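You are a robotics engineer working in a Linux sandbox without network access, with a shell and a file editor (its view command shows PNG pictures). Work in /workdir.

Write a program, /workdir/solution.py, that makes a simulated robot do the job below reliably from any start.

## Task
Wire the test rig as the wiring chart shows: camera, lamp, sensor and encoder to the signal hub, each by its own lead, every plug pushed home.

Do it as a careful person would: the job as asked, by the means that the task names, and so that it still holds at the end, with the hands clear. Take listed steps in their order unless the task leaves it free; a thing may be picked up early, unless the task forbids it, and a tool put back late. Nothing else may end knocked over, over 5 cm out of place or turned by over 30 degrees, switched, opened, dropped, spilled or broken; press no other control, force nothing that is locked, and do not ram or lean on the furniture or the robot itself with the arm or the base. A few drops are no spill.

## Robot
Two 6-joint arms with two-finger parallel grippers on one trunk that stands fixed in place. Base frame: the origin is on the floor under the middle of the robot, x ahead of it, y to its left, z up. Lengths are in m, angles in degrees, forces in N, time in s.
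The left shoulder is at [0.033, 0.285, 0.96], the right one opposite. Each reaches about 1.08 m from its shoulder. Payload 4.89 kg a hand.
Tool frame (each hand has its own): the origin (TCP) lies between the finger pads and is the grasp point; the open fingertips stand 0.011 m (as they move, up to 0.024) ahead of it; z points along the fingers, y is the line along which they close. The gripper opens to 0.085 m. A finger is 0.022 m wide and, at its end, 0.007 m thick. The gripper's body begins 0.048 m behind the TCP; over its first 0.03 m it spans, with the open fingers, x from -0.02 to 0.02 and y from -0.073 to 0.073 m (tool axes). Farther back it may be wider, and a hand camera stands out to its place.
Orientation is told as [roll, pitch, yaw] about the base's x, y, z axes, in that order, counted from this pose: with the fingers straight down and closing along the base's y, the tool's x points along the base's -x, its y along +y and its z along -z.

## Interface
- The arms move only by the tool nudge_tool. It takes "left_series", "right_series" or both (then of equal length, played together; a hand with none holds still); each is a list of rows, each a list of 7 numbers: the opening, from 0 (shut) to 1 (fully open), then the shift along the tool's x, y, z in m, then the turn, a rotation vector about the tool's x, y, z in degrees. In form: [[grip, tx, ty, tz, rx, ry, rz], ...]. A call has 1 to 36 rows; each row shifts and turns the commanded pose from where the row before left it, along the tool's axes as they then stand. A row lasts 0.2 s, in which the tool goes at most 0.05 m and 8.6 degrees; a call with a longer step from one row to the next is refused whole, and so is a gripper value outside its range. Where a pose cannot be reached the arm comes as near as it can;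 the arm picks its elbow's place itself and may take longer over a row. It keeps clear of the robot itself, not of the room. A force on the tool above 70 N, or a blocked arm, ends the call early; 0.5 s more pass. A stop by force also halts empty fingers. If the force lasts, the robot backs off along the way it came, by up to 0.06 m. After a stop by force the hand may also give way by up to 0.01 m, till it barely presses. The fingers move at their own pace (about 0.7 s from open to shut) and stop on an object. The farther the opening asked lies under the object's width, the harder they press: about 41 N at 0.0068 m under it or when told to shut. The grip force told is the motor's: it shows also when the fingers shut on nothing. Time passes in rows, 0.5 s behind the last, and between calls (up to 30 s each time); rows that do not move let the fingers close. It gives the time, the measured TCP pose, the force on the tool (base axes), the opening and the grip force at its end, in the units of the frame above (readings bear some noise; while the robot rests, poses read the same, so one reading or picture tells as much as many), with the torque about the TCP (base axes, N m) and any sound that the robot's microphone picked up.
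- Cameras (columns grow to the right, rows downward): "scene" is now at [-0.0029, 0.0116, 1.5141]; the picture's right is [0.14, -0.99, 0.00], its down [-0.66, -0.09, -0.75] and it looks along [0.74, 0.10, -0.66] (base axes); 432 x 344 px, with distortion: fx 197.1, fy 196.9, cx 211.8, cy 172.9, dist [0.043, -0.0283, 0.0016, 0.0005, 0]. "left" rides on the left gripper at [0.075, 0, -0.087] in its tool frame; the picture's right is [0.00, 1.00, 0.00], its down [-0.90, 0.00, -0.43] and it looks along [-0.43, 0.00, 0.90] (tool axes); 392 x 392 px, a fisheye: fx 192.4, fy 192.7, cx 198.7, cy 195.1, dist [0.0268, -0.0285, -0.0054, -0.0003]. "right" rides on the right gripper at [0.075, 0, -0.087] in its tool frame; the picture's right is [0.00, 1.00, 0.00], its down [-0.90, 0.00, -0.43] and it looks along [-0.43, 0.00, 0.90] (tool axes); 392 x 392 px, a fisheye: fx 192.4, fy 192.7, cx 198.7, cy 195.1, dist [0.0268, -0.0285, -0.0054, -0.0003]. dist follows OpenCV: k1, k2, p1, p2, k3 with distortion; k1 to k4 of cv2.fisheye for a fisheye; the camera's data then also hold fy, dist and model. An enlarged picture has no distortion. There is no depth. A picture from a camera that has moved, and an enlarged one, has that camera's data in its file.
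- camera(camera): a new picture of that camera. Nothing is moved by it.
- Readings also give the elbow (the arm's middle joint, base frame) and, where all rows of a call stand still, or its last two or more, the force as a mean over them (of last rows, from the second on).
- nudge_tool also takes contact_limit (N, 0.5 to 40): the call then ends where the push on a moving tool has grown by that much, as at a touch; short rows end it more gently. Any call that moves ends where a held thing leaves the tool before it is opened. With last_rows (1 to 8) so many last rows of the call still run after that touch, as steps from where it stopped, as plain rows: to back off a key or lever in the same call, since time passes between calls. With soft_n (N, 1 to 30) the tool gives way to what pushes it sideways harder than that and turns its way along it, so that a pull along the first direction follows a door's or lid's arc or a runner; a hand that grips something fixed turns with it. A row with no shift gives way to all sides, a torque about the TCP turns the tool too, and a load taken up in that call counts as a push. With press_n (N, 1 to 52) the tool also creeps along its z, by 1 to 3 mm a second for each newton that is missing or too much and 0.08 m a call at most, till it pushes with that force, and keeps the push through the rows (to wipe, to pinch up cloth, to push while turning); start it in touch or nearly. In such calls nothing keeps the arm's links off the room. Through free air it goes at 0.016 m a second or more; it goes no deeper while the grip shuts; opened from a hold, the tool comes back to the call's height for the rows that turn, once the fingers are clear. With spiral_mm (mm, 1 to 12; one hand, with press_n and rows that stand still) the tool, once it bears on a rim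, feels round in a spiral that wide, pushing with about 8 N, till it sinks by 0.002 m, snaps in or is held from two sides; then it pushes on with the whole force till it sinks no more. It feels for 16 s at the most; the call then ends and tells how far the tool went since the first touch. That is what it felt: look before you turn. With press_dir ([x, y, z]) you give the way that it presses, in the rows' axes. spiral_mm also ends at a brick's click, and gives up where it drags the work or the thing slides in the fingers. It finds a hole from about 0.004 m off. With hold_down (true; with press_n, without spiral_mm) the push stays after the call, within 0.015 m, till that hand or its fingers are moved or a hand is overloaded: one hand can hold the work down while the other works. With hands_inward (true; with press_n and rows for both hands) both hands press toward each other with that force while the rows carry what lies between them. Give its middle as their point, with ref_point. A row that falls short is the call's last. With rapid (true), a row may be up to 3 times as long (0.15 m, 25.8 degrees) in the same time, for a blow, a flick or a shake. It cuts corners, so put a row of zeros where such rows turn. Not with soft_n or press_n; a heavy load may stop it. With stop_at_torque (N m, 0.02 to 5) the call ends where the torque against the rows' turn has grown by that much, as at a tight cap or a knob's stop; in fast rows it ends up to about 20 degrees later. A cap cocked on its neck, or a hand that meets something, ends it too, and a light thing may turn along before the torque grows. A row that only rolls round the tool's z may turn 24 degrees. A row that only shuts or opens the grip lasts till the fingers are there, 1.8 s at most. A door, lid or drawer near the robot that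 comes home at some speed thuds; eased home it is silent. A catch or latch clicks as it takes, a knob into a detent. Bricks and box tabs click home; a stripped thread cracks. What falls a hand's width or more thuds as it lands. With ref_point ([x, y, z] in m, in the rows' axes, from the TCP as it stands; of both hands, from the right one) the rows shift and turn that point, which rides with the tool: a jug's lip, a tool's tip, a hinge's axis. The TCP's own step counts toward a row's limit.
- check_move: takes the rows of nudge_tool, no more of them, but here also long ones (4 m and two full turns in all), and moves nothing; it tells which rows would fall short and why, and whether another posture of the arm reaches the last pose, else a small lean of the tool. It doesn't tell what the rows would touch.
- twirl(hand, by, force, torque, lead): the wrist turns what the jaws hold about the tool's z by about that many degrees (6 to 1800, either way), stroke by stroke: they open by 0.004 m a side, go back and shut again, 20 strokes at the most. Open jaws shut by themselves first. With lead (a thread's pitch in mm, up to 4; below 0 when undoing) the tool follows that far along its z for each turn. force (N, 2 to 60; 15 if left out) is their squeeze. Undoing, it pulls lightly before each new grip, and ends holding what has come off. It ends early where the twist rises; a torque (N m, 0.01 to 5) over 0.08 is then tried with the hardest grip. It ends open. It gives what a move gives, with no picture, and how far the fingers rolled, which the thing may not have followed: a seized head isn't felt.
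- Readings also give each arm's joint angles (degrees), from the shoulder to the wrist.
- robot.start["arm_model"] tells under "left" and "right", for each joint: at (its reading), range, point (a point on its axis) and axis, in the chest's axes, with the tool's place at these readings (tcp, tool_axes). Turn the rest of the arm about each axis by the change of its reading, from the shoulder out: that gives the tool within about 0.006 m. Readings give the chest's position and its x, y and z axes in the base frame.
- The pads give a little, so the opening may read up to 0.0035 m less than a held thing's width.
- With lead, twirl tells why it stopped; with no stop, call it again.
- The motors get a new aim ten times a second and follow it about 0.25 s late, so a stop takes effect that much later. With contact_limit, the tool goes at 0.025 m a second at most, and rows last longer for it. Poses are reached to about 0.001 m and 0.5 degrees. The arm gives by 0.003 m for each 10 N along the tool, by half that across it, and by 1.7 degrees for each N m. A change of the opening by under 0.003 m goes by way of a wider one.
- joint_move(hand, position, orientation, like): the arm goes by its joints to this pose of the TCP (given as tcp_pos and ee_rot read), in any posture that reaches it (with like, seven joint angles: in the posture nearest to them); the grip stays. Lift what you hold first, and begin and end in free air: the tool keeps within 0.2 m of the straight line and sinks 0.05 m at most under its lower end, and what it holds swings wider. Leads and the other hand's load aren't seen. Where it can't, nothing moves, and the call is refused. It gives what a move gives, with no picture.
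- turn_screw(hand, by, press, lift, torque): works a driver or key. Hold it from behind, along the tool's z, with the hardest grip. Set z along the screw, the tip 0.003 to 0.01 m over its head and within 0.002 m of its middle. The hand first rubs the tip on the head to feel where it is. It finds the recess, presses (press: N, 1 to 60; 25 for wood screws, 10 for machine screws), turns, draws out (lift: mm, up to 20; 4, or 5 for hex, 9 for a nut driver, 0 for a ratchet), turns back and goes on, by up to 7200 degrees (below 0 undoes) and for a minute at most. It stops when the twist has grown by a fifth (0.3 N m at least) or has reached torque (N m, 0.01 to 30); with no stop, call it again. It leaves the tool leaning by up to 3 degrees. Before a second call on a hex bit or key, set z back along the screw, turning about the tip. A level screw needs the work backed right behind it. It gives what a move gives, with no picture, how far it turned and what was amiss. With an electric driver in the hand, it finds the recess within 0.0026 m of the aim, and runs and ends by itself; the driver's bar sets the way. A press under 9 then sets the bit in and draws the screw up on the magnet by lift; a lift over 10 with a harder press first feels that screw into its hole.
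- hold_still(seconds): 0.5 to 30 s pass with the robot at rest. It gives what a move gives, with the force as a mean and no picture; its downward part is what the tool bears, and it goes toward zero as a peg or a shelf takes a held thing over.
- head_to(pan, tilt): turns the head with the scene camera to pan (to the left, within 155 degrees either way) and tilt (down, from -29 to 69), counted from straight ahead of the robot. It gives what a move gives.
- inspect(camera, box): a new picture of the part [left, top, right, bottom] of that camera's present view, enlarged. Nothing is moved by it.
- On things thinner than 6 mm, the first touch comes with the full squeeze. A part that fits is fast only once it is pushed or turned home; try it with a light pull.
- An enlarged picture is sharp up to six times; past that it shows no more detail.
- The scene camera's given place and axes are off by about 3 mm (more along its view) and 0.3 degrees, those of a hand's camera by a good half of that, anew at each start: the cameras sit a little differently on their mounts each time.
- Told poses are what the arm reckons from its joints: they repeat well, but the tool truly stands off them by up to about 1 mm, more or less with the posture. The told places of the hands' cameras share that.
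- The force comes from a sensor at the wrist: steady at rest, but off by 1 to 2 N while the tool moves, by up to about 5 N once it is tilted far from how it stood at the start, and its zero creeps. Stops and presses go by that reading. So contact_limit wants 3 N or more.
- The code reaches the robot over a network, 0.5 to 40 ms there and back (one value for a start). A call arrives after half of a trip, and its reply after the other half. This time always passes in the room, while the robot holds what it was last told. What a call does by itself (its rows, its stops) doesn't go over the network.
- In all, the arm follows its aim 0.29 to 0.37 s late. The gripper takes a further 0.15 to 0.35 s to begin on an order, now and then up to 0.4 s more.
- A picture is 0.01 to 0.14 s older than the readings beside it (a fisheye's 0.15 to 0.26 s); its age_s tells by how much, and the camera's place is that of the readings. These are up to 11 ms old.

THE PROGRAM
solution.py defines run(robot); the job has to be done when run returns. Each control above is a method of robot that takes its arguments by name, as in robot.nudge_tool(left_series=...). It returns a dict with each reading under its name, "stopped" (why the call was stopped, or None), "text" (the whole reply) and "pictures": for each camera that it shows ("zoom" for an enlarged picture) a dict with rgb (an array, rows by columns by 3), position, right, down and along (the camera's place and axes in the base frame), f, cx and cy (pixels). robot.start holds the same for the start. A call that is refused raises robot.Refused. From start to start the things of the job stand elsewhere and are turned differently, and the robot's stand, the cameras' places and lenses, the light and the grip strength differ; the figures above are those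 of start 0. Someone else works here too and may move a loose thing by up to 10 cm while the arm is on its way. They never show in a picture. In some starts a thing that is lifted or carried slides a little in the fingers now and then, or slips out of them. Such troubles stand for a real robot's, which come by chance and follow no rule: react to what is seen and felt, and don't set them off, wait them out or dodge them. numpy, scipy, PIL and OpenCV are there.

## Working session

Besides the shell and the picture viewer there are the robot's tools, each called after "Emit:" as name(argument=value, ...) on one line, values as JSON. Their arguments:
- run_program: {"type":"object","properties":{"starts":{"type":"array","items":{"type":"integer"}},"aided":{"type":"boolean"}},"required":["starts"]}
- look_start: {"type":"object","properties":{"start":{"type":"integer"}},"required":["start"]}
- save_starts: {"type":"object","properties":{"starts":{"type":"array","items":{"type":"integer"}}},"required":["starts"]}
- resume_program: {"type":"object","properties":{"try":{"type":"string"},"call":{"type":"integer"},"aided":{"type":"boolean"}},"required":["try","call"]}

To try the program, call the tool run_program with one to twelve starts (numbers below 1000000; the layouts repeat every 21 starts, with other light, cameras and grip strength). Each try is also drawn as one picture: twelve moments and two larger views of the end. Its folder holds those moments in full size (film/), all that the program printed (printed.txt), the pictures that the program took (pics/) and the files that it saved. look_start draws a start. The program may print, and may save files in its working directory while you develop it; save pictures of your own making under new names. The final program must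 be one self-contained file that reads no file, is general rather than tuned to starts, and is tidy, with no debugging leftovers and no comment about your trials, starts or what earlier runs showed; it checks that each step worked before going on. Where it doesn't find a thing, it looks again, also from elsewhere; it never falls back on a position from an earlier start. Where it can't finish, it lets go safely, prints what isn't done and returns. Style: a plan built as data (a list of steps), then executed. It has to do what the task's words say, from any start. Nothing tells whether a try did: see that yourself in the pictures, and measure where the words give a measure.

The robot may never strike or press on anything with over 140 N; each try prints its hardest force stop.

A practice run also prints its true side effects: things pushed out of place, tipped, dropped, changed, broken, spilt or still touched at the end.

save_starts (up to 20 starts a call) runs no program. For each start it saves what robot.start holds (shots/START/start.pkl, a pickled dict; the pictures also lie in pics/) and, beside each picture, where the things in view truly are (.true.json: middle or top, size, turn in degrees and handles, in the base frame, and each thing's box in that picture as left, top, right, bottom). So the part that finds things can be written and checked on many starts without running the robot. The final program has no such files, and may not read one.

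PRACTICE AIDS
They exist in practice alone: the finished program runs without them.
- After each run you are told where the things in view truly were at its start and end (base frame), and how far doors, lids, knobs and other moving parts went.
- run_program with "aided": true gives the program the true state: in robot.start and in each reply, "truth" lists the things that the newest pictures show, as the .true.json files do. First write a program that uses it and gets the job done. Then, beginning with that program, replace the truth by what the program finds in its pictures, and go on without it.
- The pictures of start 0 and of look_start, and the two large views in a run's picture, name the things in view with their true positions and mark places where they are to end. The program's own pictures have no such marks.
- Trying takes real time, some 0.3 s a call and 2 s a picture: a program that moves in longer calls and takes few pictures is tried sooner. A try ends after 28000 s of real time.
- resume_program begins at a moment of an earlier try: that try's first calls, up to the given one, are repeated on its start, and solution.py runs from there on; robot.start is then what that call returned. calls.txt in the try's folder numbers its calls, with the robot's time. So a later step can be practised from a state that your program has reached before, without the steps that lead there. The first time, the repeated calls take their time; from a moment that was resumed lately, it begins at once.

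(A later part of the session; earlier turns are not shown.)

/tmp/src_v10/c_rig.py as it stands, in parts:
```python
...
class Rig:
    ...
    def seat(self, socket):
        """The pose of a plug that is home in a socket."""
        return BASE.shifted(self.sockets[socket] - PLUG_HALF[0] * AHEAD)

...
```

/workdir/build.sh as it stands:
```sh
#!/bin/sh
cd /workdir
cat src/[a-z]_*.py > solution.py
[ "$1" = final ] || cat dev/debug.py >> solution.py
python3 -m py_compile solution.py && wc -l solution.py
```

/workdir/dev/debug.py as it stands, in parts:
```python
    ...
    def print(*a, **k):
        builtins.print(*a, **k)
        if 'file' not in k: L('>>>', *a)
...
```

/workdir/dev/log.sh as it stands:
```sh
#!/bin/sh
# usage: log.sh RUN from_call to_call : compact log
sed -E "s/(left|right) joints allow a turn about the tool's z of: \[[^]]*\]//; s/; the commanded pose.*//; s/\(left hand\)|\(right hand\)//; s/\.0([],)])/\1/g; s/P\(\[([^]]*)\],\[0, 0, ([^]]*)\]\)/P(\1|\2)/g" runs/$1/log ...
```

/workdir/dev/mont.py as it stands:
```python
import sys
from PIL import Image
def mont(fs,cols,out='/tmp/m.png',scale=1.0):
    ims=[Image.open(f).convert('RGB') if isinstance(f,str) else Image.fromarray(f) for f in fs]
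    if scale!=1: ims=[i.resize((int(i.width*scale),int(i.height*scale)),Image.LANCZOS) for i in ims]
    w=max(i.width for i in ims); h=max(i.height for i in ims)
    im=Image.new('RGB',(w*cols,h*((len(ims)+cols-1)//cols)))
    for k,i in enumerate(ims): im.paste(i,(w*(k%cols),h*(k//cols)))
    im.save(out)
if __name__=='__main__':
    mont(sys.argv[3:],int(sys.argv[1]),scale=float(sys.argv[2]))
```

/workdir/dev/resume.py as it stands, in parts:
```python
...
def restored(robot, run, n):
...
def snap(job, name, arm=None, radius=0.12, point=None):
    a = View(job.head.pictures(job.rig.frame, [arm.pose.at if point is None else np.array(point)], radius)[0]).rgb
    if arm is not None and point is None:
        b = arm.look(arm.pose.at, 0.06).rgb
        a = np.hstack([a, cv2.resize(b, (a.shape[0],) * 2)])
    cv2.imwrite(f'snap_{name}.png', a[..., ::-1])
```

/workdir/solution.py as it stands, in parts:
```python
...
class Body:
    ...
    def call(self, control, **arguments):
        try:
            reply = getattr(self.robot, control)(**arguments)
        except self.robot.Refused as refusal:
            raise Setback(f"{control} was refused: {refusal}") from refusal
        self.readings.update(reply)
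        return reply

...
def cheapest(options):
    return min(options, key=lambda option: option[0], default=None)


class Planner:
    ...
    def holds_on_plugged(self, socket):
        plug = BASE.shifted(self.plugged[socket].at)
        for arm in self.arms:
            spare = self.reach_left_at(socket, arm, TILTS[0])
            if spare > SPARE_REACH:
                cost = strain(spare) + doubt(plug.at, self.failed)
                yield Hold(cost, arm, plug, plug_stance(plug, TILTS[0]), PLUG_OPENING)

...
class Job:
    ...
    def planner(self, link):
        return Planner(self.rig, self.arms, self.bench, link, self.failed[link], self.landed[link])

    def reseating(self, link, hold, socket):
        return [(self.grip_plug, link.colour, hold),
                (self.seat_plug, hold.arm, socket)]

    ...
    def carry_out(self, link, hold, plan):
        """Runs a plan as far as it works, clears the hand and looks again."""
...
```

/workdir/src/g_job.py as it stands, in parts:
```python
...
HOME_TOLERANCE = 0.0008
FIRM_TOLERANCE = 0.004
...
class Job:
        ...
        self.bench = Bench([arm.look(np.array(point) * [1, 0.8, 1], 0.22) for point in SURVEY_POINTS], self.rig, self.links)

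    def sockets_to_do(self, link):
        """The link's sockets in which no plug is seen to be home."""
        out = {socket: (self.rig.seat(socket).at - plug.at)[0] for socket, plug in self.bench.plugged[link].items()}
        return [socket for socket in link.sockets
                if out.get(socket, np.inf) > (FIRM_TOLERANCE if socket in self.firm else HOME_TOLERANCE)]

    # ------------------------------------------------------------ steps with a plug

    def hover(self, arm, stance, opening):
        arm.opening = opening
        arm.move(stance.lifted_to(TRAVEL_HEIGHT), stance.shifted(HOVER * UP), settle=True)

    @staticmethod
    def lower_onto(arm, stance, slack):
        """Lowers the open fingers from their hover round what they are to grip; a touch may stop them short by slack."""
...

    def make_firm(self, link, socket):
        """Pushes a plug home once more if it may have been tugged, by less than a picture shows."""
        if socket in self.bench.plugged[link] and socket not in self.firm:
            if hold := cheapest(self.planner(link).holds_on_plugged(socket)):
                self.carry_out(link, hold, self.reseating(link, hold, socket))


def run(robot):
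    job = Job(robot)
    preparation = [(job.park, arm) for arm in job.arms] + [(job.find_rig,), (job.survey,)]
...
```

View /tmp/m.png

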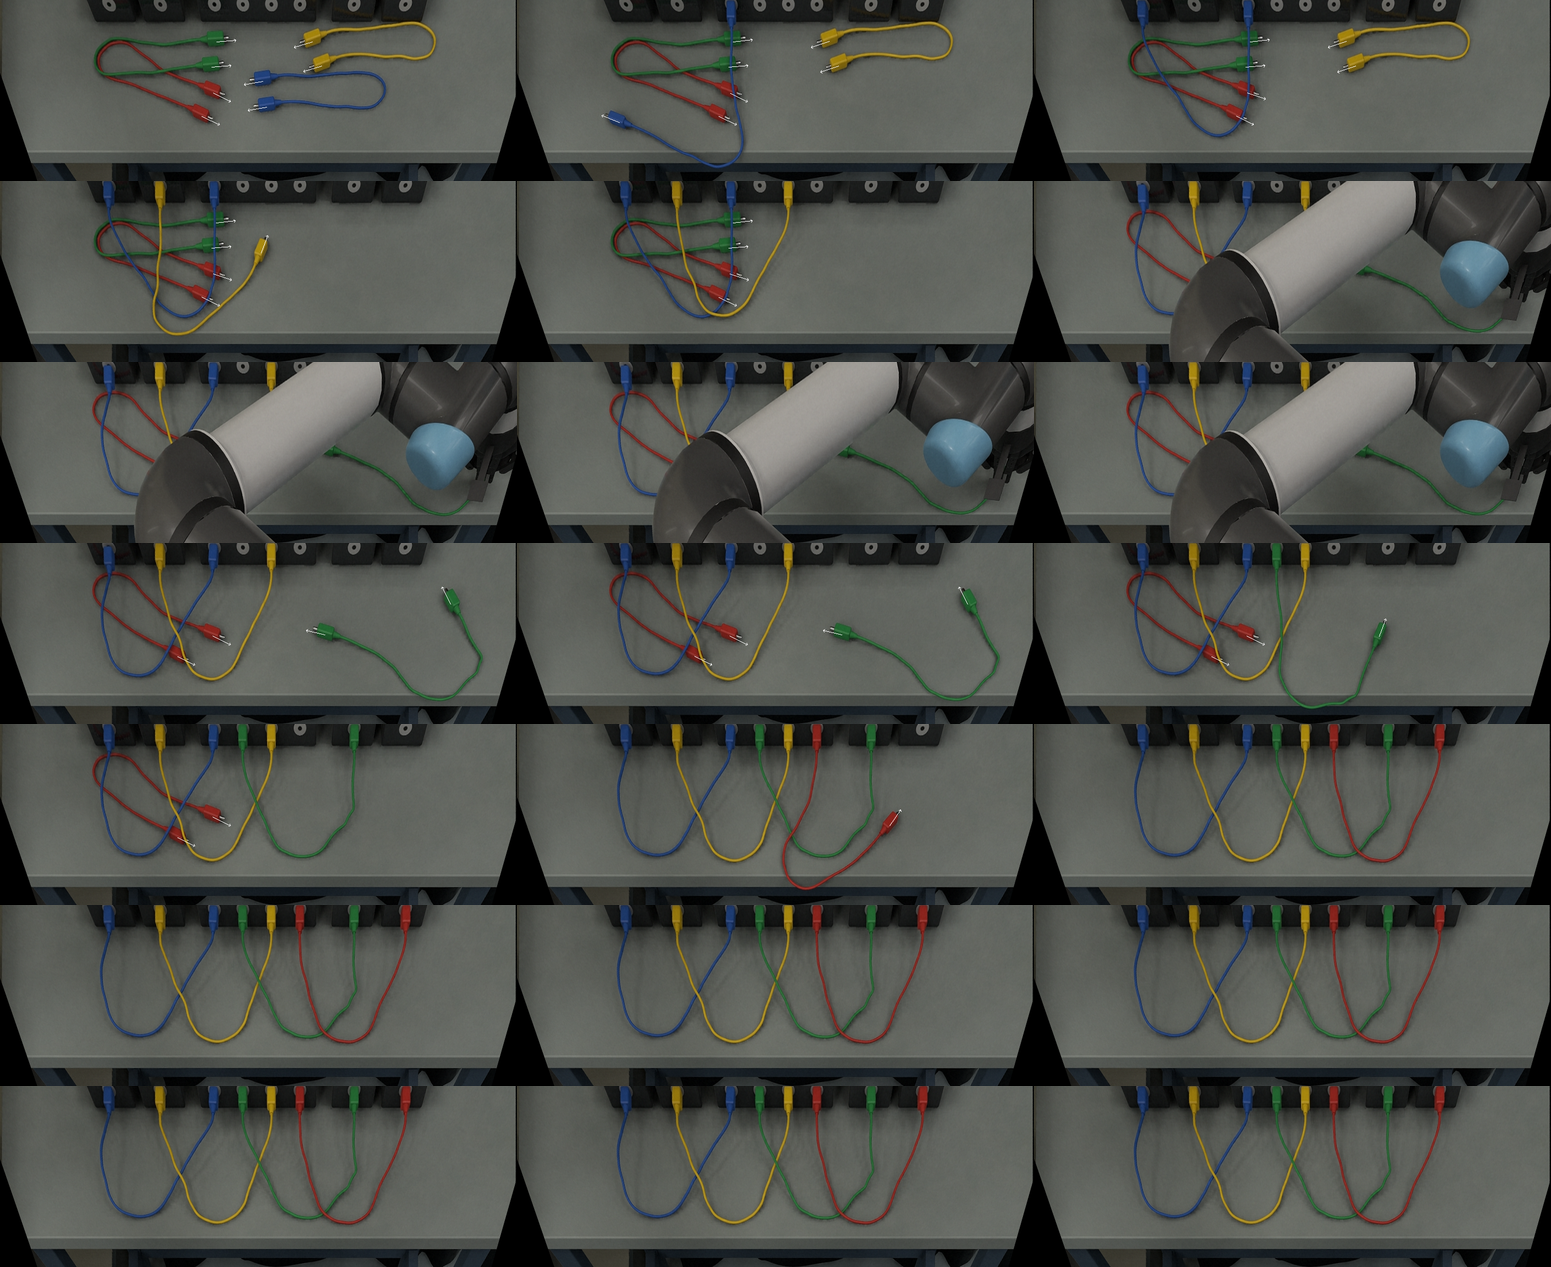

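```bash
cd /workdir && ls runs/035_start693 | head -70 | tr '\n' ' '; echo; python3 dev/steps.sh 035_start693; cat dev/resume.py; tail -60 runs/035_start693/log.txt | cut -c1-220
```

```text
calls.txt film film.png fit030.pkl fit039.pkl fit051.pkl fit057.pkl fit069.pkl fit078.pkl fit095.pkl fit101.pkl fit134.pkl fit143.pkl fit155.pkl fit190.pkl fit196.pkl fit208.pkl fit217.pkl fit229.pkl fit235.pkl fit247.pkl fit261.pkl fit275.pkl fit289.pkl fit303.pkl fit317.pkl log.txt map012.png map049.png map067.png map093.png map111.png map124.png map132.png map153.png map167.png map180.png map188.png map206.png map227.png map245.png map259.png map273.png map287.png map301.png map315.png map329.png pics printed.txt solution.py start.pkl stock012.pkl stock049.pkl stock067.pkl stock093.pkl stock111.pkl stock124.pkl stock132.pkl stock153.pkl stock167.pkl stock180.pkl stock188.pkl stock206.pkl stock227.pkl stock245.pkl stock259.pkl stock273.pkl stock287.pkl stock301.pkl stock315.pkl 
035_start693
#28 blue plug l (-143,17|76) c0.00 land(-135,45) plug>0
#49 blue plug l (-153,65|-52) c0.00 plug>2
#67 yellow plug r (-83,-142|84) c0.34 land(-110,-21) plug>1 HOOKED
#93 yellow plug l (-104,-29|-36) c0.00 plug>4
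#111 green cable l (-50,292|1) c0.13 land(-109,-75)
#132 green plug l (-101,-17|92) c0.70 land(-110,-166) plug>3
#153 blue plug l (-15,259|0) c0.00 seat>0
#167 red cable l (-225,306|52) c0.14 land(-109,-315)
#188 green plug r (-136,-145|-36) c0.00 plug>6
#206 red plug r (-46,-319|-100) c0.40 t0 land(-113,-227) plug>5
#227 red plug r (-83,-241|-28) c0.00 plug>7
#245 blue plug l (-15,75|0) c0.00 seat>2
#259 blue plug l (-14,259|0) c0.00 seat>0
#273 yellow plug l (-15,-25|0) c0.00 seat>4
#287 yellow plug l (-14,170|0) c0.00 seat>1
#301 green plug l (-15,25|0) c0.00 seat>3
#315 green plug r (-15,-170|0) c0.00 seat>6 !all leads are connected as the chart shows


# ======== resume harness
def restored(robot, run, n):
    D = '/workdir/runs/' + run
    now = dict(robot.start)
    class Proxy:
        start = _pickle.load(open(D + '/start.pkl', 'rb'))
        def __getattr__(self, k): return getattr(robot, k)
    job = Job(Proxy()); _J['n'] = n
    job.body.readings.update(now)
    d = _pickle.load(open(f'{D}/stock{n:03d}.pkl', 'rb'))
    rig = job.rig = Rig.__new__(Rig); rig.frame = Pose(*d['frame']); rig.sockets = d['sockets']; rig.ports = [2,3,4,5]; rig.devices = [0,1,6,7]
    job.links = [Link('blue',0,2), Link('yellow',1,4), Link('green',6,3), Link('red',7,5)]
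    for a in job.arms:
        a.frame = Pose(*d['arms'][a.name][0]); a.floor = d['arms'][a.name][1]
        if len(d['arms'][a.name]) > 2: a.camera_error = d['arms'][a.name][2]
        a.opening = PLUG_OPENING
    rig.front = d.get('front', -0.237)
    for l in job.links: job.failed[l] = d.get('failed', {}).get(l.colour, []); job.landed[l] = d.get('landed', {}).get(l.colour, [])
    _J['pics'] = d['pictures']
    job.bench = Bench([View(p, rig.frame) for p in d['pictures']], rig, job.links)
    job.head.wide = View(job.body.call("camera", camera="scene")["pictures"]["scene"])
    return job
def snap(job, name, arm=None, radius=0.12, point=None):
    a = View(job.head.pictures(job.rig.frame, [arm.pose.at if point is None else np.array(point)], radius)[0]).rgb
    if arm is not None and point is None:
        b = arm.look(arm.pose.at, 0.06).rgb
        a = np.hstack([a, cv2.resize(b, (a.shape[0],) * 2)])
    cv2.imwrite(f'snap_{name}.png', a[..., ::-1])
       yellow in {4: -0.0, 1: 0.3} loose []
       green in {3: -0.3, 6: -0.1} loose []
       red in {5: -2.1, 7: -0.2} loose []
#259 t=488.5 grip_plug blue Hold(c=0.00 left P([-14.7, 259.6, 30.0],[0.0, 0.0, 0.0]) t=20)
      #261 fit P([-15.4, 259.3, 31.3],[2.1, 2.7, 1.4]) d=P([-0.7, -0.2, 1.4],[2.1, 2.7, 1.4]) fill 1.00 cov 0.00 m 0.085
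      #264 left S([-24.6, 258.9, 50.7],1.2,19.8) F[0.4, -1.3, 1.0] gap 0.0152 
#264 t=498.5 seat_plug left 0
      #265 left S([-24.3, 258.9, 50.7],1.1,19.5) F[-1.6, -0.9, 1.1] gap 0.0152 stopped in row 7 (left hand): LIMIT; the commanded pose now lies on th
      #266 left S([-24.1, 258.9, 50.8],1.4,20.0) F[0.3, -0.9, 0.8] gap 0.0253 
#273 stock front -0.236
       blue in {2: -0.0, 0: 0.0} loose []
       yellow in {4: -0.0, 1: 0.2} loose []
       green in {3: -0.3, 6: -0.3} loose []
       red in {5: -2.0, 7: -0.3} loose []
#273 t=507.4 grip_plug yellow Hold(c=0.00 left P([-15.0, -25.2, 30.0],[0.0, 0.0, 0.0]) t=20)
      #275 fit P([-16.0, -25.6, 31.2],[-0.1, 2.3, 0.9]) d=P([-0.9, -0.4, 1.2],[-0.1, 2.3, 0.9]) fill 1.00 cov 0.00 m 0.085
      #278 left S([-25.7, -25.4, 50.3],0.5,20.4) F[0.4, 0.5, 1.6] gap 0.0152 
#278 t=518.2 seat_plug left 4
      #279 left S([-25.5, -25.3, 50.4],0.4,20.0) F[-1.0, 0.4, 1.4] gap 0.0147 stopped in row 7 (left hand): LIMIT; the commanded pose now lies on th
      #280 left S([-25.6, -25.3, 50.4],0.6,20.5) F[0.8, -0.9, 0.6] gap 0.0253 
#287 stock front -0.236
       blue in {2: 0.0, 0: 0.1} loose []
       yellow in {4: 0.0, 1: 0.3} loose []
       green in {3: -0.3, 6: -0.1} loose []
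       red in {5: -2.1, 7: -0.2} loose []
#287 t=528.1 grip_plug yellow Hold(c=0.00 left P([-14.7, 170.1, 30.0],[0.0, 0.0, 0.0]) t=20)
      #289 fit P([-15.5, 169.8, 31.2],[0.1, 1.9, 0.1]) d=P([-0.7, -0.3, 1.2],[0.1, 1.9, 0.1]) fill 1.00 cov 0.00 m 0.085
      #292 left S([-24.7, 169.5, 50.3],0.3,20.1) F[0.1, -0.1, 1.0] gap 0.0147 
#292 t=538.4 seat_plug left 1
      #293 left S([-24.4, 169.6, 50.4],0.2,19.7) F[-0.8, -0.6, 0.4] gap 0.0147 stopped in row 7 (left hand): LIMIT; the commanded pose now lies on th
      #294 left S([-24.6, 169.6, 50.4],0.2,20.3) F[0.1, -1.2, 0.9] gap 0.0253 
#301 stock front -0.236
       blue in {2: -0.0, 0: 0.1} loose []
       yellow in {4: -0.0, 1: 0.2} loose []
       green in {3: -0.3, 6: -0.1} loose []
       red in {5: -2.0, 7: -0.2} loose []
#301 t=547.6 grip_plug green Hold(c=0.00 left P([-15.3, 25.1, 30.0],[0.0, 0.0, 0.0]) t=20)
      #303 fit P([-15.2, 25.0, 30.5],[-2.7, 1.7, 0.1]) d=P([0.1, -0.1, 0.5],[-2.7, 1.7, 0.1]) fill 1.00 cov 0.00 m 0.085
      #306 left S([-25.1, 25.2, 51.5],0.4,19.8) F[0.4, -1.7, 1.4] gap 0.0152 
#306 t=557.7 seat_plug left 3
      #307 left S([-24.8, 25.0, 51.7],0.4,19.4) F[0.1, -1.1, 2.1] gap 0.0152 stopped in row 7 (left hand): LIMIT; the commanded pose now lies on th
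      #308 left S([-23.7, 24.7, 51.5],0.4,20.0) F[0.2, -0.9, 0.9] gap 0.0253 
#315 stock front -0.236
       blue in {2: 0.0, 0: 0.1} loose []
       yellow in {4: 0.0, 1: 0.2} loose []
       green in {3: 0.0, 6: -0.1} loose []
       red in {5: -2.0, 7: -0.2} loose []
#315 t=567.9 grip_plug green Hold(c=0.00 right P([-15.1, -170.1, 30.0],[0.0, 0.0, 0.0]) t=20)
      #317 fit P([-15.2, -169.6, 30.4],[-0.1, 2.1, -0.3]) d=P([-0.1, 0.5, 0.5],[-0.1, 2.1, -0.3]) fill 1.00 cov 0.00 m 0.084
      #320 right S([-25.1, -169.5, 51.8],-0.3,20.0) F[1.1, 2.3, 1.0] gap 0.0152 
#320 t=578.2 seat_plug right 6
      #321 right S([-24.7, -169.4, 51.7],-0.1,19.5) F[0.5, 1.8, 1.3] gap 0.0147 stopped in row 7 (right hand): LIMIT; the commanded pose now lies on t
      #322 right S([-24.8, -169.4, 51.7],-0.1,20.0) F[0.9, 1.6, 1.1] gap 0.0253 
#329 stock front -0.236
       blue in {2: -0.0, 0: 0.0} loose []
       yellow in {4: 0.0, 1: 0.2} loose []
       green in {3: -0.1, 6: -0.2} loose []
       red in {5: -2.0, 7: -0.1} loose []
>>> all leads are connected as the chart shows
frames P([825.0, 12.5, 734.9],[0.0, 0.0, -0.1]) [('P([825.6, 15.1, 739.3],[0.0, 0.0, 0.1])', 0.8, np.float64(1.0)), ('P([825.0, 14.2, 738.9],[0.0, 0.0, -0.1])', 1.5, np.float64(-2.0))] end 587.6 329
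```

```bash
cd /workdir && dev/log.sh 035_start693 206 228 | cut -c1-240
```

```text
#206 stock front -0.236
       red in {} loose [(-118, -296, -92), (-47, -320, -100)]
      option 0.47 right plug_in
#206 t=390.8 grip_plug red Hold(c=0.40 right P(-46.7, -319.5, 7.5|-100) t=0)
      #208 fit P([-45.7, -319.6, 6.1],[0.3, -1.3, -97.1]) d=P([-0.1, 1, -1.4],[0.3, -1.3, 2.9]) fill 1.00 cov 0.00 m 0.092
#211 t=402.4 lift_plug right red [S([-59.7, -317.5, 75],-100,0), S([-100, -350, 150],0,20), S([-100, -350, 300],2.4,35), S([-100, -350, 544],7.3,65)] 0.494
#213 t=413.0 lift_plug right red [S([-50, -254.9, 544],14.2,65)] 0.494
#214 t=415.9 carry_plug right [S([-50, -254.9, 494],13.9,64.1), S([-188, -196.2, 400],15,50), S([-280.1, -157.1, 250],5,27.5), S([-165, -116, 190],0,20)] 0.494 5
#216 t=428.5 append [-113.5, -227.9, 7.5]
#216 t=428.5 plug_in right red 5
      #217 fit P([-53.6, -75.8, 31.1],[0.4, -2.6, 0.1]) d=P([-2.6, -0.1, 1.5],[0, -2.4, -0.2]) fill 0.94 cov 0.00 m 0.032
      ring [0, 0.1, -0.8]
      #219 right S([-14.9, -74.4, 48.6],0.2,-3.2) F[-1, -0.1, 0] gap 0.0147 heard: snap stopped in row 17 : LIMIT
#227 stock front -0.236
       red in {5: -2.1} loose [(-83, -241, -28)]
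      option 0.00 right plug_in
#227 t=441.3 grip_plug red Hold(c=0.00 right P(-83.2, -241.1, 7.5|-28) t=20)
```

```bash
cd /workdir && python3 - <<'E'
import glob,re
# apparent x of every plug in the last stock of each finished run
import collections
rows=[]
for f in sorted(glob.glob('runs/0[23]*/log.txt')):
    t=open(f).read()
    if 'all leads are connected' not in t: continue
    last=t.rsplit('stock front',1)[1]
    vals=[(int(k),float(v)) for k,v in re.findall(r'(\d): (-?[\d.]+)',last.split('>>>')[0])]
    bad=[(k,v) for k,v in vals if v<-0.6]
    if bad: print(f.split('/')[1],bad)
    rows+= [v for k,v in vals]
import numpy as np
print(len(rows),np.percentile(rows,[0,1,5,25,50,75,95,100]))
E
```

```text
024_start14 [(0, -2.9), (1, -2.9), (2, -3.0), (3, -3.0), (4, -3.0), (5, -3.1), (6, -3.1), (7, -3.2)]
026_start135 [(0, -0.7)]
027_start367 [(7, -0.7)]
027_start437 [(7, -0.7)]
030_start647 [(5, -1.1)]
035_start693 [(5, -2.0)]
035_start707 [(5, -1.1)]
456 [-3.2 -3.  -0.5 -0.1  0.1  0.2  0.4  0.7]
```

```bash
cd /workdir && cat > /tmp/exp.py <<'E'
def run(robot):
    job = restored(robot, '035_start693', 329)
    link = job.links[3]
    def tell(tag):
        r = job.body.call("camera", camera="scene")
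        T = r['truth']; T = T['things'] if isinstance(T, dict) else T
        print(tag, [(t['name'], t['centre']) for t in T if 'plug' in t['name']])
    tell('before')
    snap(job, 'before', point=[-0.015, -0.05, 0.03], radius=0.06)
    for k in range(2):
        hold = cheapest(job.planner(link).holds_on_plugged(5))
        job.carry_out(link, hold, job.reseating(link, hold, 5))
        tell('after')
        snap(job, f'after{k}', point=[-0.015, -0.05, 0.03], radius=0.06)
E
./build.sh && cat dev/resume.py /tmp/exp.py >> solution.py; tail -3 runs/035_start693/calls.txt
```

```text
1686 solution.py
327 587.6 s inspect
328 587.6 s inspect
329 587.7 s inspect
```

Emit:
resume_program(try="035_start693", call=329, aided=true)

```text
start 693: the program ran to its end; ended at 632 s after 35 calls; force stops 0; side effects: none; picture: runs/036_start693/film.png
truly, at the start (base frame, m): blue lead middle [0.682, -0.098, 0.743]; blue plug middle [0.728, 0.022, 0.747], turned 170.0 degrees; blue plug middle [0.68, 0.031, 0.747], turned 170.0 degrees; yellow lead middle [0.745, -0.258, 0.743]; yellow plug middle [0.789, -0.137, 0.747], turned 171.0 degrees; yellow plug middle [0.742, -0.129, 0.747], turned 171.0 degrees; green lead middle [0.778, 0.22, 0.743]; green plug middle [0.75, 0.095, 0.747], turned -2.0 degrees; green plug middle [0.798, 0.093, 0.747], turned -2.0 degrees; red lead middle [0.665, 0.292, 0.743]; red plug middle [0.648, 0.164, 0.747], turned 3.0 degrees; red plug middle [0.696, 0.167, 0.747], turned 3.0 degrees; wash bowl middle [0.7, 0.62, 0.938], turned 180.0 degrees
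truly, at the end (base frame, m): blue lead middle [0.689, 0.184, 0.753]; blue plug middle [0.809, 0.09, 0.77], turned 90.0 degrees; blue plug middle [0.809, 0.274, 0.77], turned 92.0 degrees; yellow lead middle [0.693, 0.08, 0.753]; yellow plug middle [0.809, -0.011, 0.77], turned 91.0 degrees; yellow plug middle [0.809, 0.185, 0.77], turned 90.0 degrees; green lead middle [0.691, -0.06, 0.753]; green plug middle [0.809, -0.155, 0.77], turned 90.0 degrees; green plug middle [0.809, 0.04, 0.77], turned 90.0 degrees; red lead middle [0.689, -0.15, 0.753]; red plug middle [0.809, -0.245, 0.77], turned 90.0 degrees; red plug middle [0.808, -0.06, 0.769], turned 90.0 degrees; wash bowl middle [0.7, 0.62, 0.938], turned 180.0 degrees
before [('blue plug', [0.809, 0.09, 0.77]), ('blue plug', [0.809, 0.274, 0.77]), ('yellow plug', [0.809, -0.011, 0.77]), ('yellow plug', [0.809, 0.185, 0.77]), ('green plug', [0.809, -0.155, 0.77]), ('green plug', [0.809, 0.04, 0.77]), ('red plug', [0.809, -0.245, 0.77]), ('red plug', [0.808, -0.06, 0.768])]
after [('blue plug', [0.809, 0.09, 0.77]), ('blue plug', [0.809, 0.274, 0.77]), ('yellow plug', [0.809, -0.011, 0.77]), ('yellow plug', [0.809, 0.185, 0.77]), ('green plug', [0.809, -0.155, 0.77]), ('green plug', [0.809, 0.04, 0.77]), ('red plug', [0.809, -0.245, 0.77]), ('red plug', [0.808, -0.06, 0.769])]
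after [('blue plug', [0.809, 0.09, 0.77]), ('blue plug', [0.809, 0.274, 0.77]), ('yellow plug', [0.809, -0.011, 0.77]), ('yellow plug', [0.809, 0.185, 0.77]), ('green plug', [0.809, -0.155, 0.77]), ('green plug', [0.809, 0.04, 0.77]), ('red plug', [0.809, -0.245, 0.77]), ('red plug', [0.808, -0.06, 0.769])]
```

```bash
cd /workdir && ./build.sh >/dev/null; cut -c1-200 runs/036_start693/log.txt; python3 dev/mont.py 3 1.2 runs/036_start693/snap_before.png runs/036_start693/snap_after0.png runs/036_start693/snap_after1.png
```

```text
#329 stock front -0.236
       blue in {2: -0.0, 0: 0.0} loose []
       yellow in {4: 0.0, 1: 0.2} loose []
       green in {3: -0.1, 6: -0.2} loose []
       red in {5: -2.0, 7: -0.1} loose []
#332 t=None grip_plug red Hold(c=0.00 left P([-17.0, -74.9, 30.0],[0.0, 0.0, 0.0]) t=20)
      #334 fit P([-17.0, -75.3, 30.2],[0.1, -0.9, 0.1]) d=P([0.0, -0.4, 0.2],[0.1, -0.9, 0.1]) fill 1.00 cov 0.00 m 0.086
      #337 left S([-26.6, -75.0, 50.4],0.2,20.0) F[0.2, -1.2, 1.3] gap 0.0152 
#337 t=598.7 seat_plug left 5
      #338 left S([-25.6, -75.5, 50.8],0.1,19.4) F[-1.2, -0.6, 3.3] gap 0.0147 stopped in row 8 (left hand): LIMIT; the commanded pose now lies on th
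      #339 left S([-24.9, -75.5, 50.8],0.1,19.9) F[0.6, -0.6, 0.8] gap 0.0253 
#346 stock front -0.236
       blue in {2: -0.0, 0: -0.0} loose []
       yellow in {4: 0.0, 1: 0.2} loose []
       green in {3: -0.1, 6: -0.3} loose []
       red in {5: -1.3, 7: -0.2} loose []
       truly out {5: -2.7}
#348 t=608.9 grip_plug red Hold(c=0.00 left P([-16.3, -75.0, 30.0],[0.0, 0.0, 0.0]) t=20)
      #350 fit P([-16.3, -75.0, 30.5],[0.4, -0.2, 0.2]) d=P([0.0, 0.0, 0.5],[0.4, -0.2, 0.2]) fill 1.00 cov 0.00 m 0.086
      #353 left S([-25.9, -75.4, 50.0],0.4,20.2) F[0.8, 0.1, 1.6] gap 0.0152 
#353 t=619.9 seat_plug left 5
      #354 left S([-25.4, -75.5, 50.5],0.2,19.4) F[-0.6, 0.2, 1.1] gap 0.0147 stopped in row 8 (left hand): LIMIT; the commanded pose now lies on th
      #355 left S([-24.8, -75.6, 50.5],0.3,20.1) F[0.4, -1.0, 0.9] gap 0.0253 
#362 stock front -0.236
       blue in {2: -0.0, 0: -0.0} loose []
       yellow in {4: 0.0, 1: 0.2} loose []
       green in {3: -0.1, 6: -0.2} loose []
       red in {5: -0.9, 7: -0.2} loose []
       truly out {5: -2.7}
```

View /tmp/m.png

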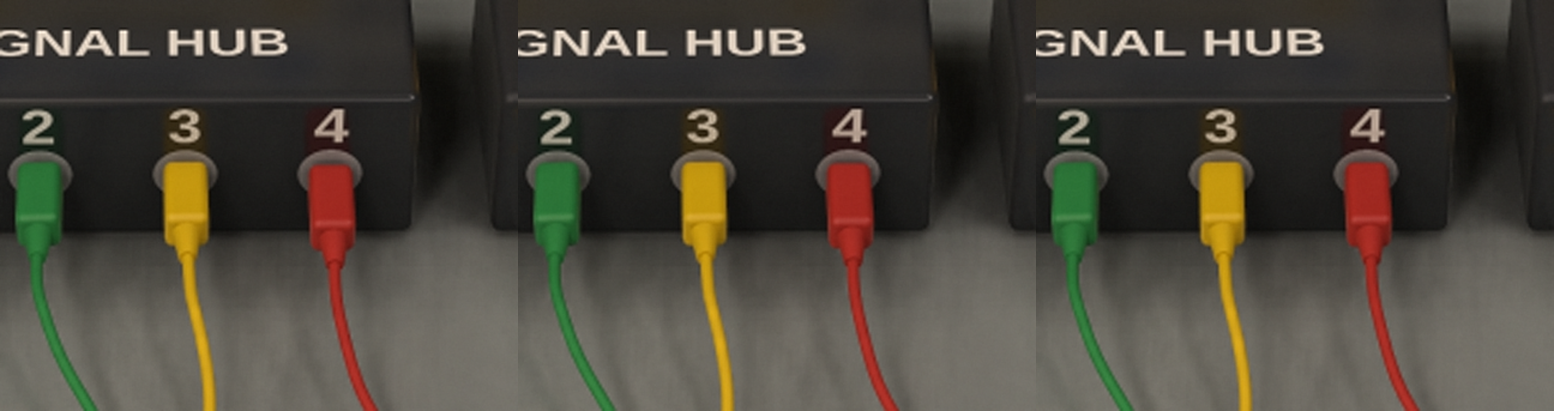

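```bash
cd /workdir && python3 - <<'E'
p='src/g_job.py'; s=open(p).read()
old=s[s.index('    def sockets_to_do(self, link):'):s.index('    # ------------------------------------------------------------ steps with a plug')]
new='''    def short_of_home(self, link, socket):
        """How far the link's plug is seen to stand out of a socket; infinitely far if it is not in it."""
        plug = self.bench.plugged[link].get(socket)
        return self.rig.seat(socket).at[0] - plug.at[0] if plug else np.inf

    def sockets_to_do(self, link):
        """The link's sockets in which no plug is seen to be home."""
        return [socket for socket in link.sockets
                if self.short_of_home(link, socket) > (FIRM_TOLERANCE if socket in self.firm else HOME_TOLERANCE)]

'''
s=s.replace(old,new)
old=s[s.index('    def make_firm(self, link, socket):'):s.index('def run(robot):')]
new='''    def make_firm(self, link, socket):
        """Pushes a plug home once more if it sags, or may have been tugged by less than a picture shows."""
        in_doubt = socket not in self.firm or self.short_of_home(link, socket) > HOME_TOLERANCE
        if in_doubt and socket in self.bench.plugged[link]:
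            if hold := cheapest(self.planner(link).holds_on_plugged(socket)):
                self.carry_out(link, hold, self.reseating(link, hold, socket))


'''
s=s.replace(old,new)
open(p,'w').write(s)
E
./build.sh; python3 dev/steps.sh 035_start711; python3 dev/steps.sh 035_start705; dev/maps.sh 035_start711 3 0.55
```

```text
1691 solution.py
035_start711
#28 blue plug l (-189,-53|68) c0.00 land(-150,21) plug>0
#49 blue plug l (-186,50|-68) c0.00 plug>2
#67 yellow plug r (-98,-140|76) c0.00 land(-110,-21) plug>1
#88 yellow plug l (-154,-39|-60) c0.00 plug>4
#106 green cable l (-149,273|28) c0.09 land(-109,-90)
#128 green cable r (-112,-274|-6) c0.25 land(-109,-150)
#149 green plug r (-68,-173|84) c0.70 !fingers came down on something
#161 green plug r (-96,-161|76) c1.50 t30 !fingers came down on something
#173 green plug r (-68,-173|84) c5.70 !fingers came down on something
#185 green cable r (-182,-348|92) c0.73 land(-109,-345)
#206 green plug r (-62,-279|-52) c0.00 land(-148,-225) plug>3
#226 green plug r (-186,-199|-60) c0.00 plug>6
#244 red plug r (-129,148|-60) c0.00 land(-111,-253) plug>5
#265 red plug r (-90,-120|28) c0.00 plug>7
#283 blue plug l (-15,75|0) c0.00 seat>2
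#297 blue plug l (-15,259|0) c0.00 seat>0
#311 yellow plug l (-15,-26|0) c0.00 seat>4
#325 yellow plug l (-14,169|0) c0.00 seat>1
#339 green plug l (-15,24|0) c0.00 seat>3
#353 green plug r (-15,-170|0) c0.00 seat>6 !all leads are connected as the chart shows
035_start705
#28 blue plug l (-125,-75|100) c0.05 land(-123,278) plug>2
#49 blue plug l (-118,271|44) c0.00 plug>0
#67 yellow plug l (-106,-155|108) c0.40 t0 land(-150,-68) plug>1
#88 yellow plug l (-181,-63|-68) c0.00 plug>4
#106 green plug l (-73,-34|-124) c0.00 !setback: a lead lies over the green plug
#116 green plug l (-112,-8|-124) c0.21 !setback: a lead lies over the green plug
#126 green cable l (-66,123|-100) c2.22 land(-97,-75)
#148 yellow plug l (-17,170|0) c0.00 seat>1
#162 green plug l (-95,-99|60) c0.00 land(-110,-166) plug>3
#183 green plug r (-138,-119|-12) c0.00 plug>6
#201 red cable l (-60,162|38) c0.04 [pop] !red cable is not in the fingers
#219 yellow plug l (-15,-24|0) c0.00 PULL [pop] land(-108,179) plug>4
#240 yellow plug l (-14,-25|0) c0.00 PULL [pop] land(-100,-97) plug>1
#261 yellow plug l (-104,-80|-52) c0.00 plug>4
#279 red plug l (-167,133|-132) c1.20 land(-110,-266) plug>5
#300 red plug r (-137,-230|-44) c0.00 plug>7 HOOKED
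#323 blue plug l (-14,75|0) c0.00 seat>2
#337 blue plug l (-15,259|0) c0.00 seat>0
#351 yellow plug l (-14,-25|0) c0.00 seat>4
#365 yellow plug l (-15,169|0) c0.00 seat>1
#379 green plug l (-14,25|0) c0.00 seat>3
#393 green plug r (-15,-170|0) c0.00 seat>6 !all leads are connected as the chart shows
012 049 067 088 106 120 128 141 149 161 173 185 198 206 226 244 265 283 297 311 325 339 353 367 
```

View /tmp/m.png

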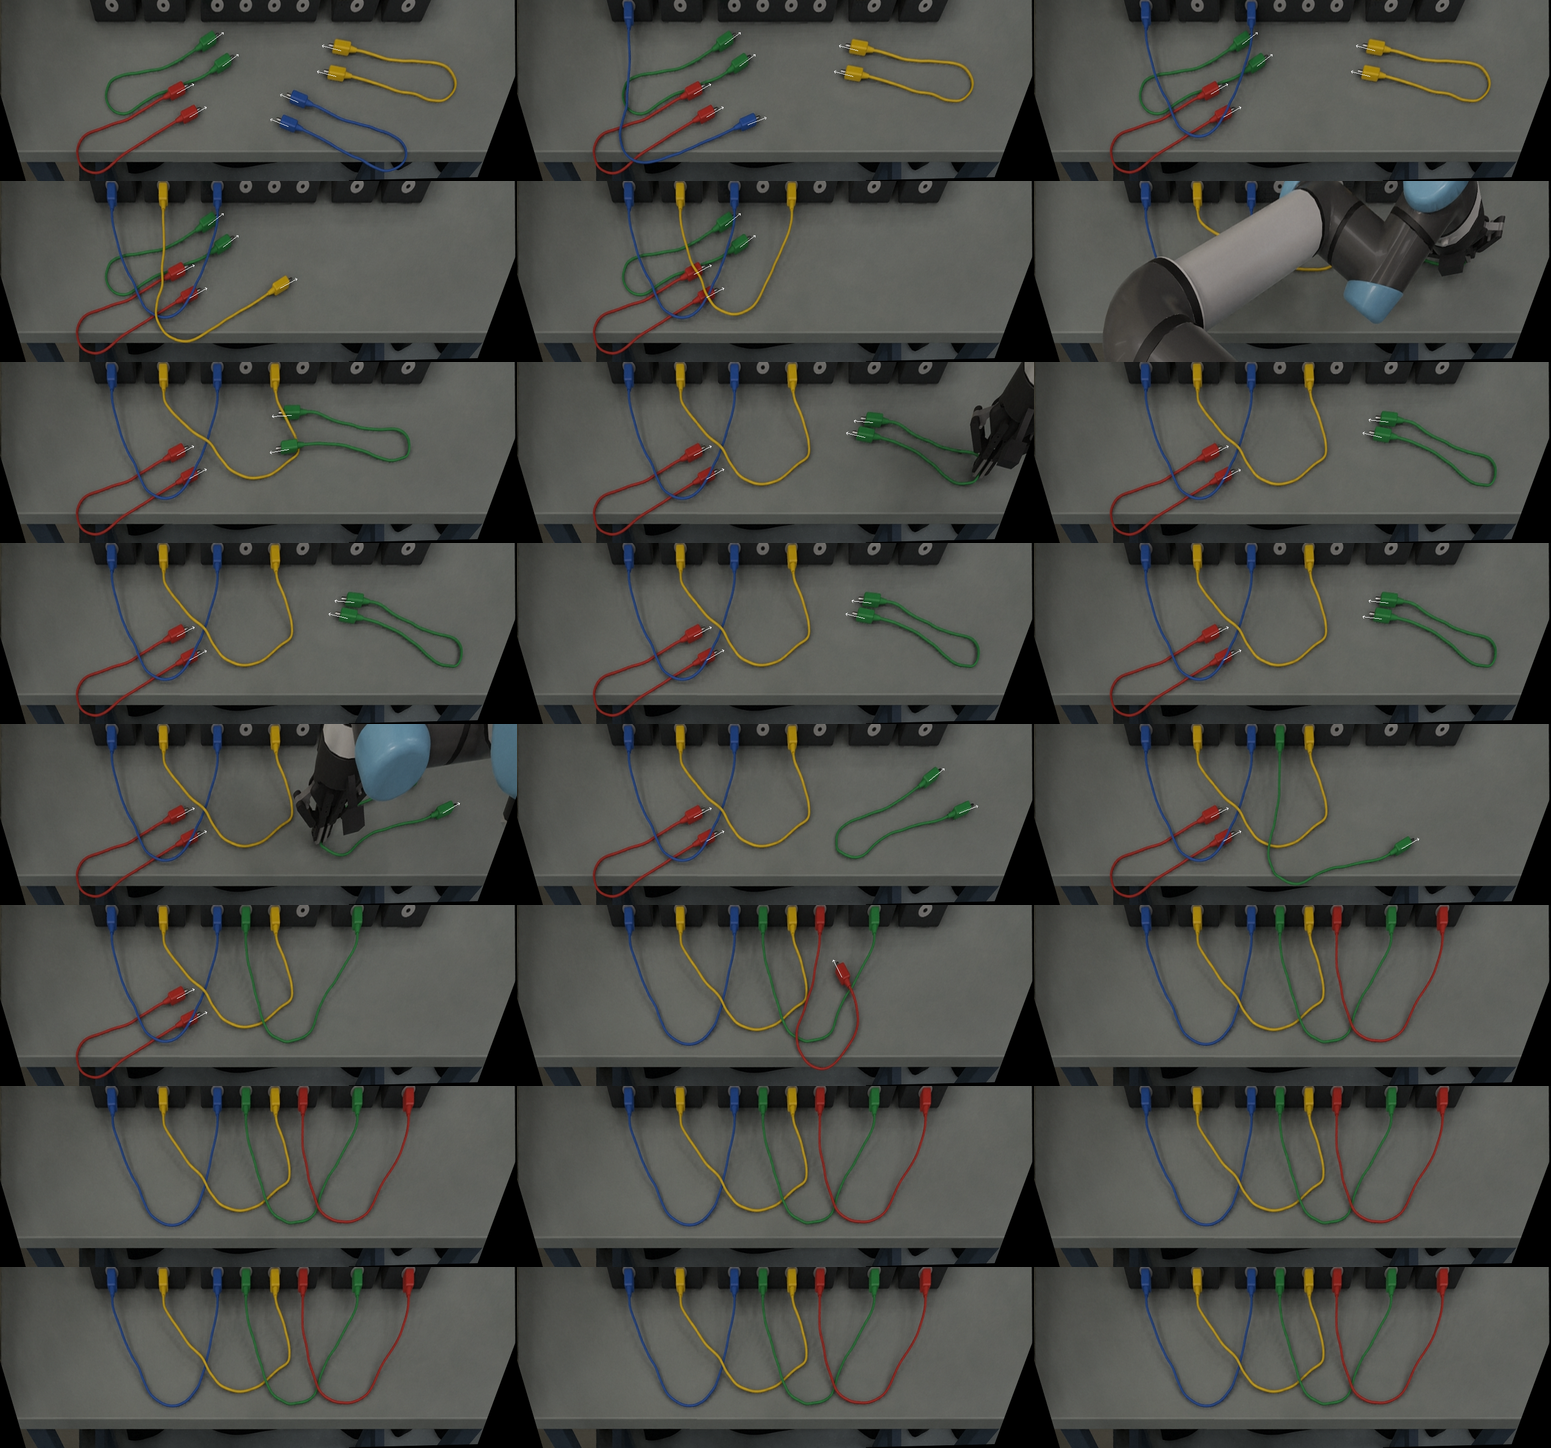

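```bash
cd /workdir && cat dev/first.py; ls runs/*/stock*.pkl | wc -l
```

```text
import sys; A=sys.argv[1:]; sys.argv=['x']
exec(open('/workdir/dev/t_plan.py').read().split("if __name__")[0])
import re
def firsts(pat='02[3-7]'):
    m={}
    for f in sorted(glob.glob(f'/workdir/runs/{pat}_start*/stock01*.pkl')):
        m[int(re.search(r'start(\d+)',f)[1])%21]=(f.split('/')[3],int(f[-7:-4]))
    return sorted(m.items())
1512
```

```bash
cd /workdir && cat dev/t_plan.py | head -40
```

```text
"""usage: t_plan.py RUN N colour : replans from a saved survey"""
import sys,glob,time,json,pickle,os; sys.path.insert(0,'/workdir/dev')
from cam import load; from mont import mont
os.chdir('/tmp')
exec(open('/workdir/solution.py').read())
class R:
    class Refused(Exception): pass
def restore(run,n):
    D='/workdir/runs/'+run
    r=R(); r.start=pickle.load(open(D+'/start.pkl','rb')); job=Job(r); _J['n']=n
    d=pickle.load(open(f'{D}/stock{n:03d}.pkl','rb'))
    if 'pictures' not in d:
        ins=[int(l.split()[0]) for l in open(D+'/calls.txt') if 'inspect' in l]; k=ins.index(n)
        d['pictures']=[load(f) for f in sorted(glob.glob(D+'/pics/*_zoom.png'))[k-2:k+1]]
    _J['pics']=d['pictures']
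    rig=job.rig=Rig.__new__(Rig); rig.frame=Pose(*d['frame']); rig.sockets=d['sockets']; rig.ports=[2,3,4,5]; rig.devices=[0,1,6,7]
    job.links=[Link('blue',0,2),Link('yellow',1,4),Link('green',6,3),Link('red',7,5)]
    for a in job.arms: a.frame=Pose(*d['arms'][a.name][0]); a.floor=d['arms'][a.name][1]
    rig.front = d.get('front', -0.237)
    for l in job.links: job.failed[l] = d.get('failed', {}).get(l.colour, []); job.landed[l] = d.get('landed', {}).get(l.colour, [])
    job.bench=Bench([View(p,rig.frame) for p in d['pictures']],rig,job.links)
    return job
if __name__=='__main__':
  A=sys.argv[1:]
  for run,n,c in zip(A[::3],A[1::3],A[2::3]):
    job=restore(run,int(n)); l=[l for l in job.links if l.colour==c][0]
    print(run,n,c,_f(job.bench.loose[l]),list(job.bench.plugged[l]))
    t=time.time()
    for cost,hold,plan in job.plans(l):
        print('  ',round(cost,2),_f(hold),[x[0].__name__ for x in plan][1],*[_f(x[-1]) for x in plan if x[0].__name__ in('plug_in','append')],round(time.time()-t,1))
```

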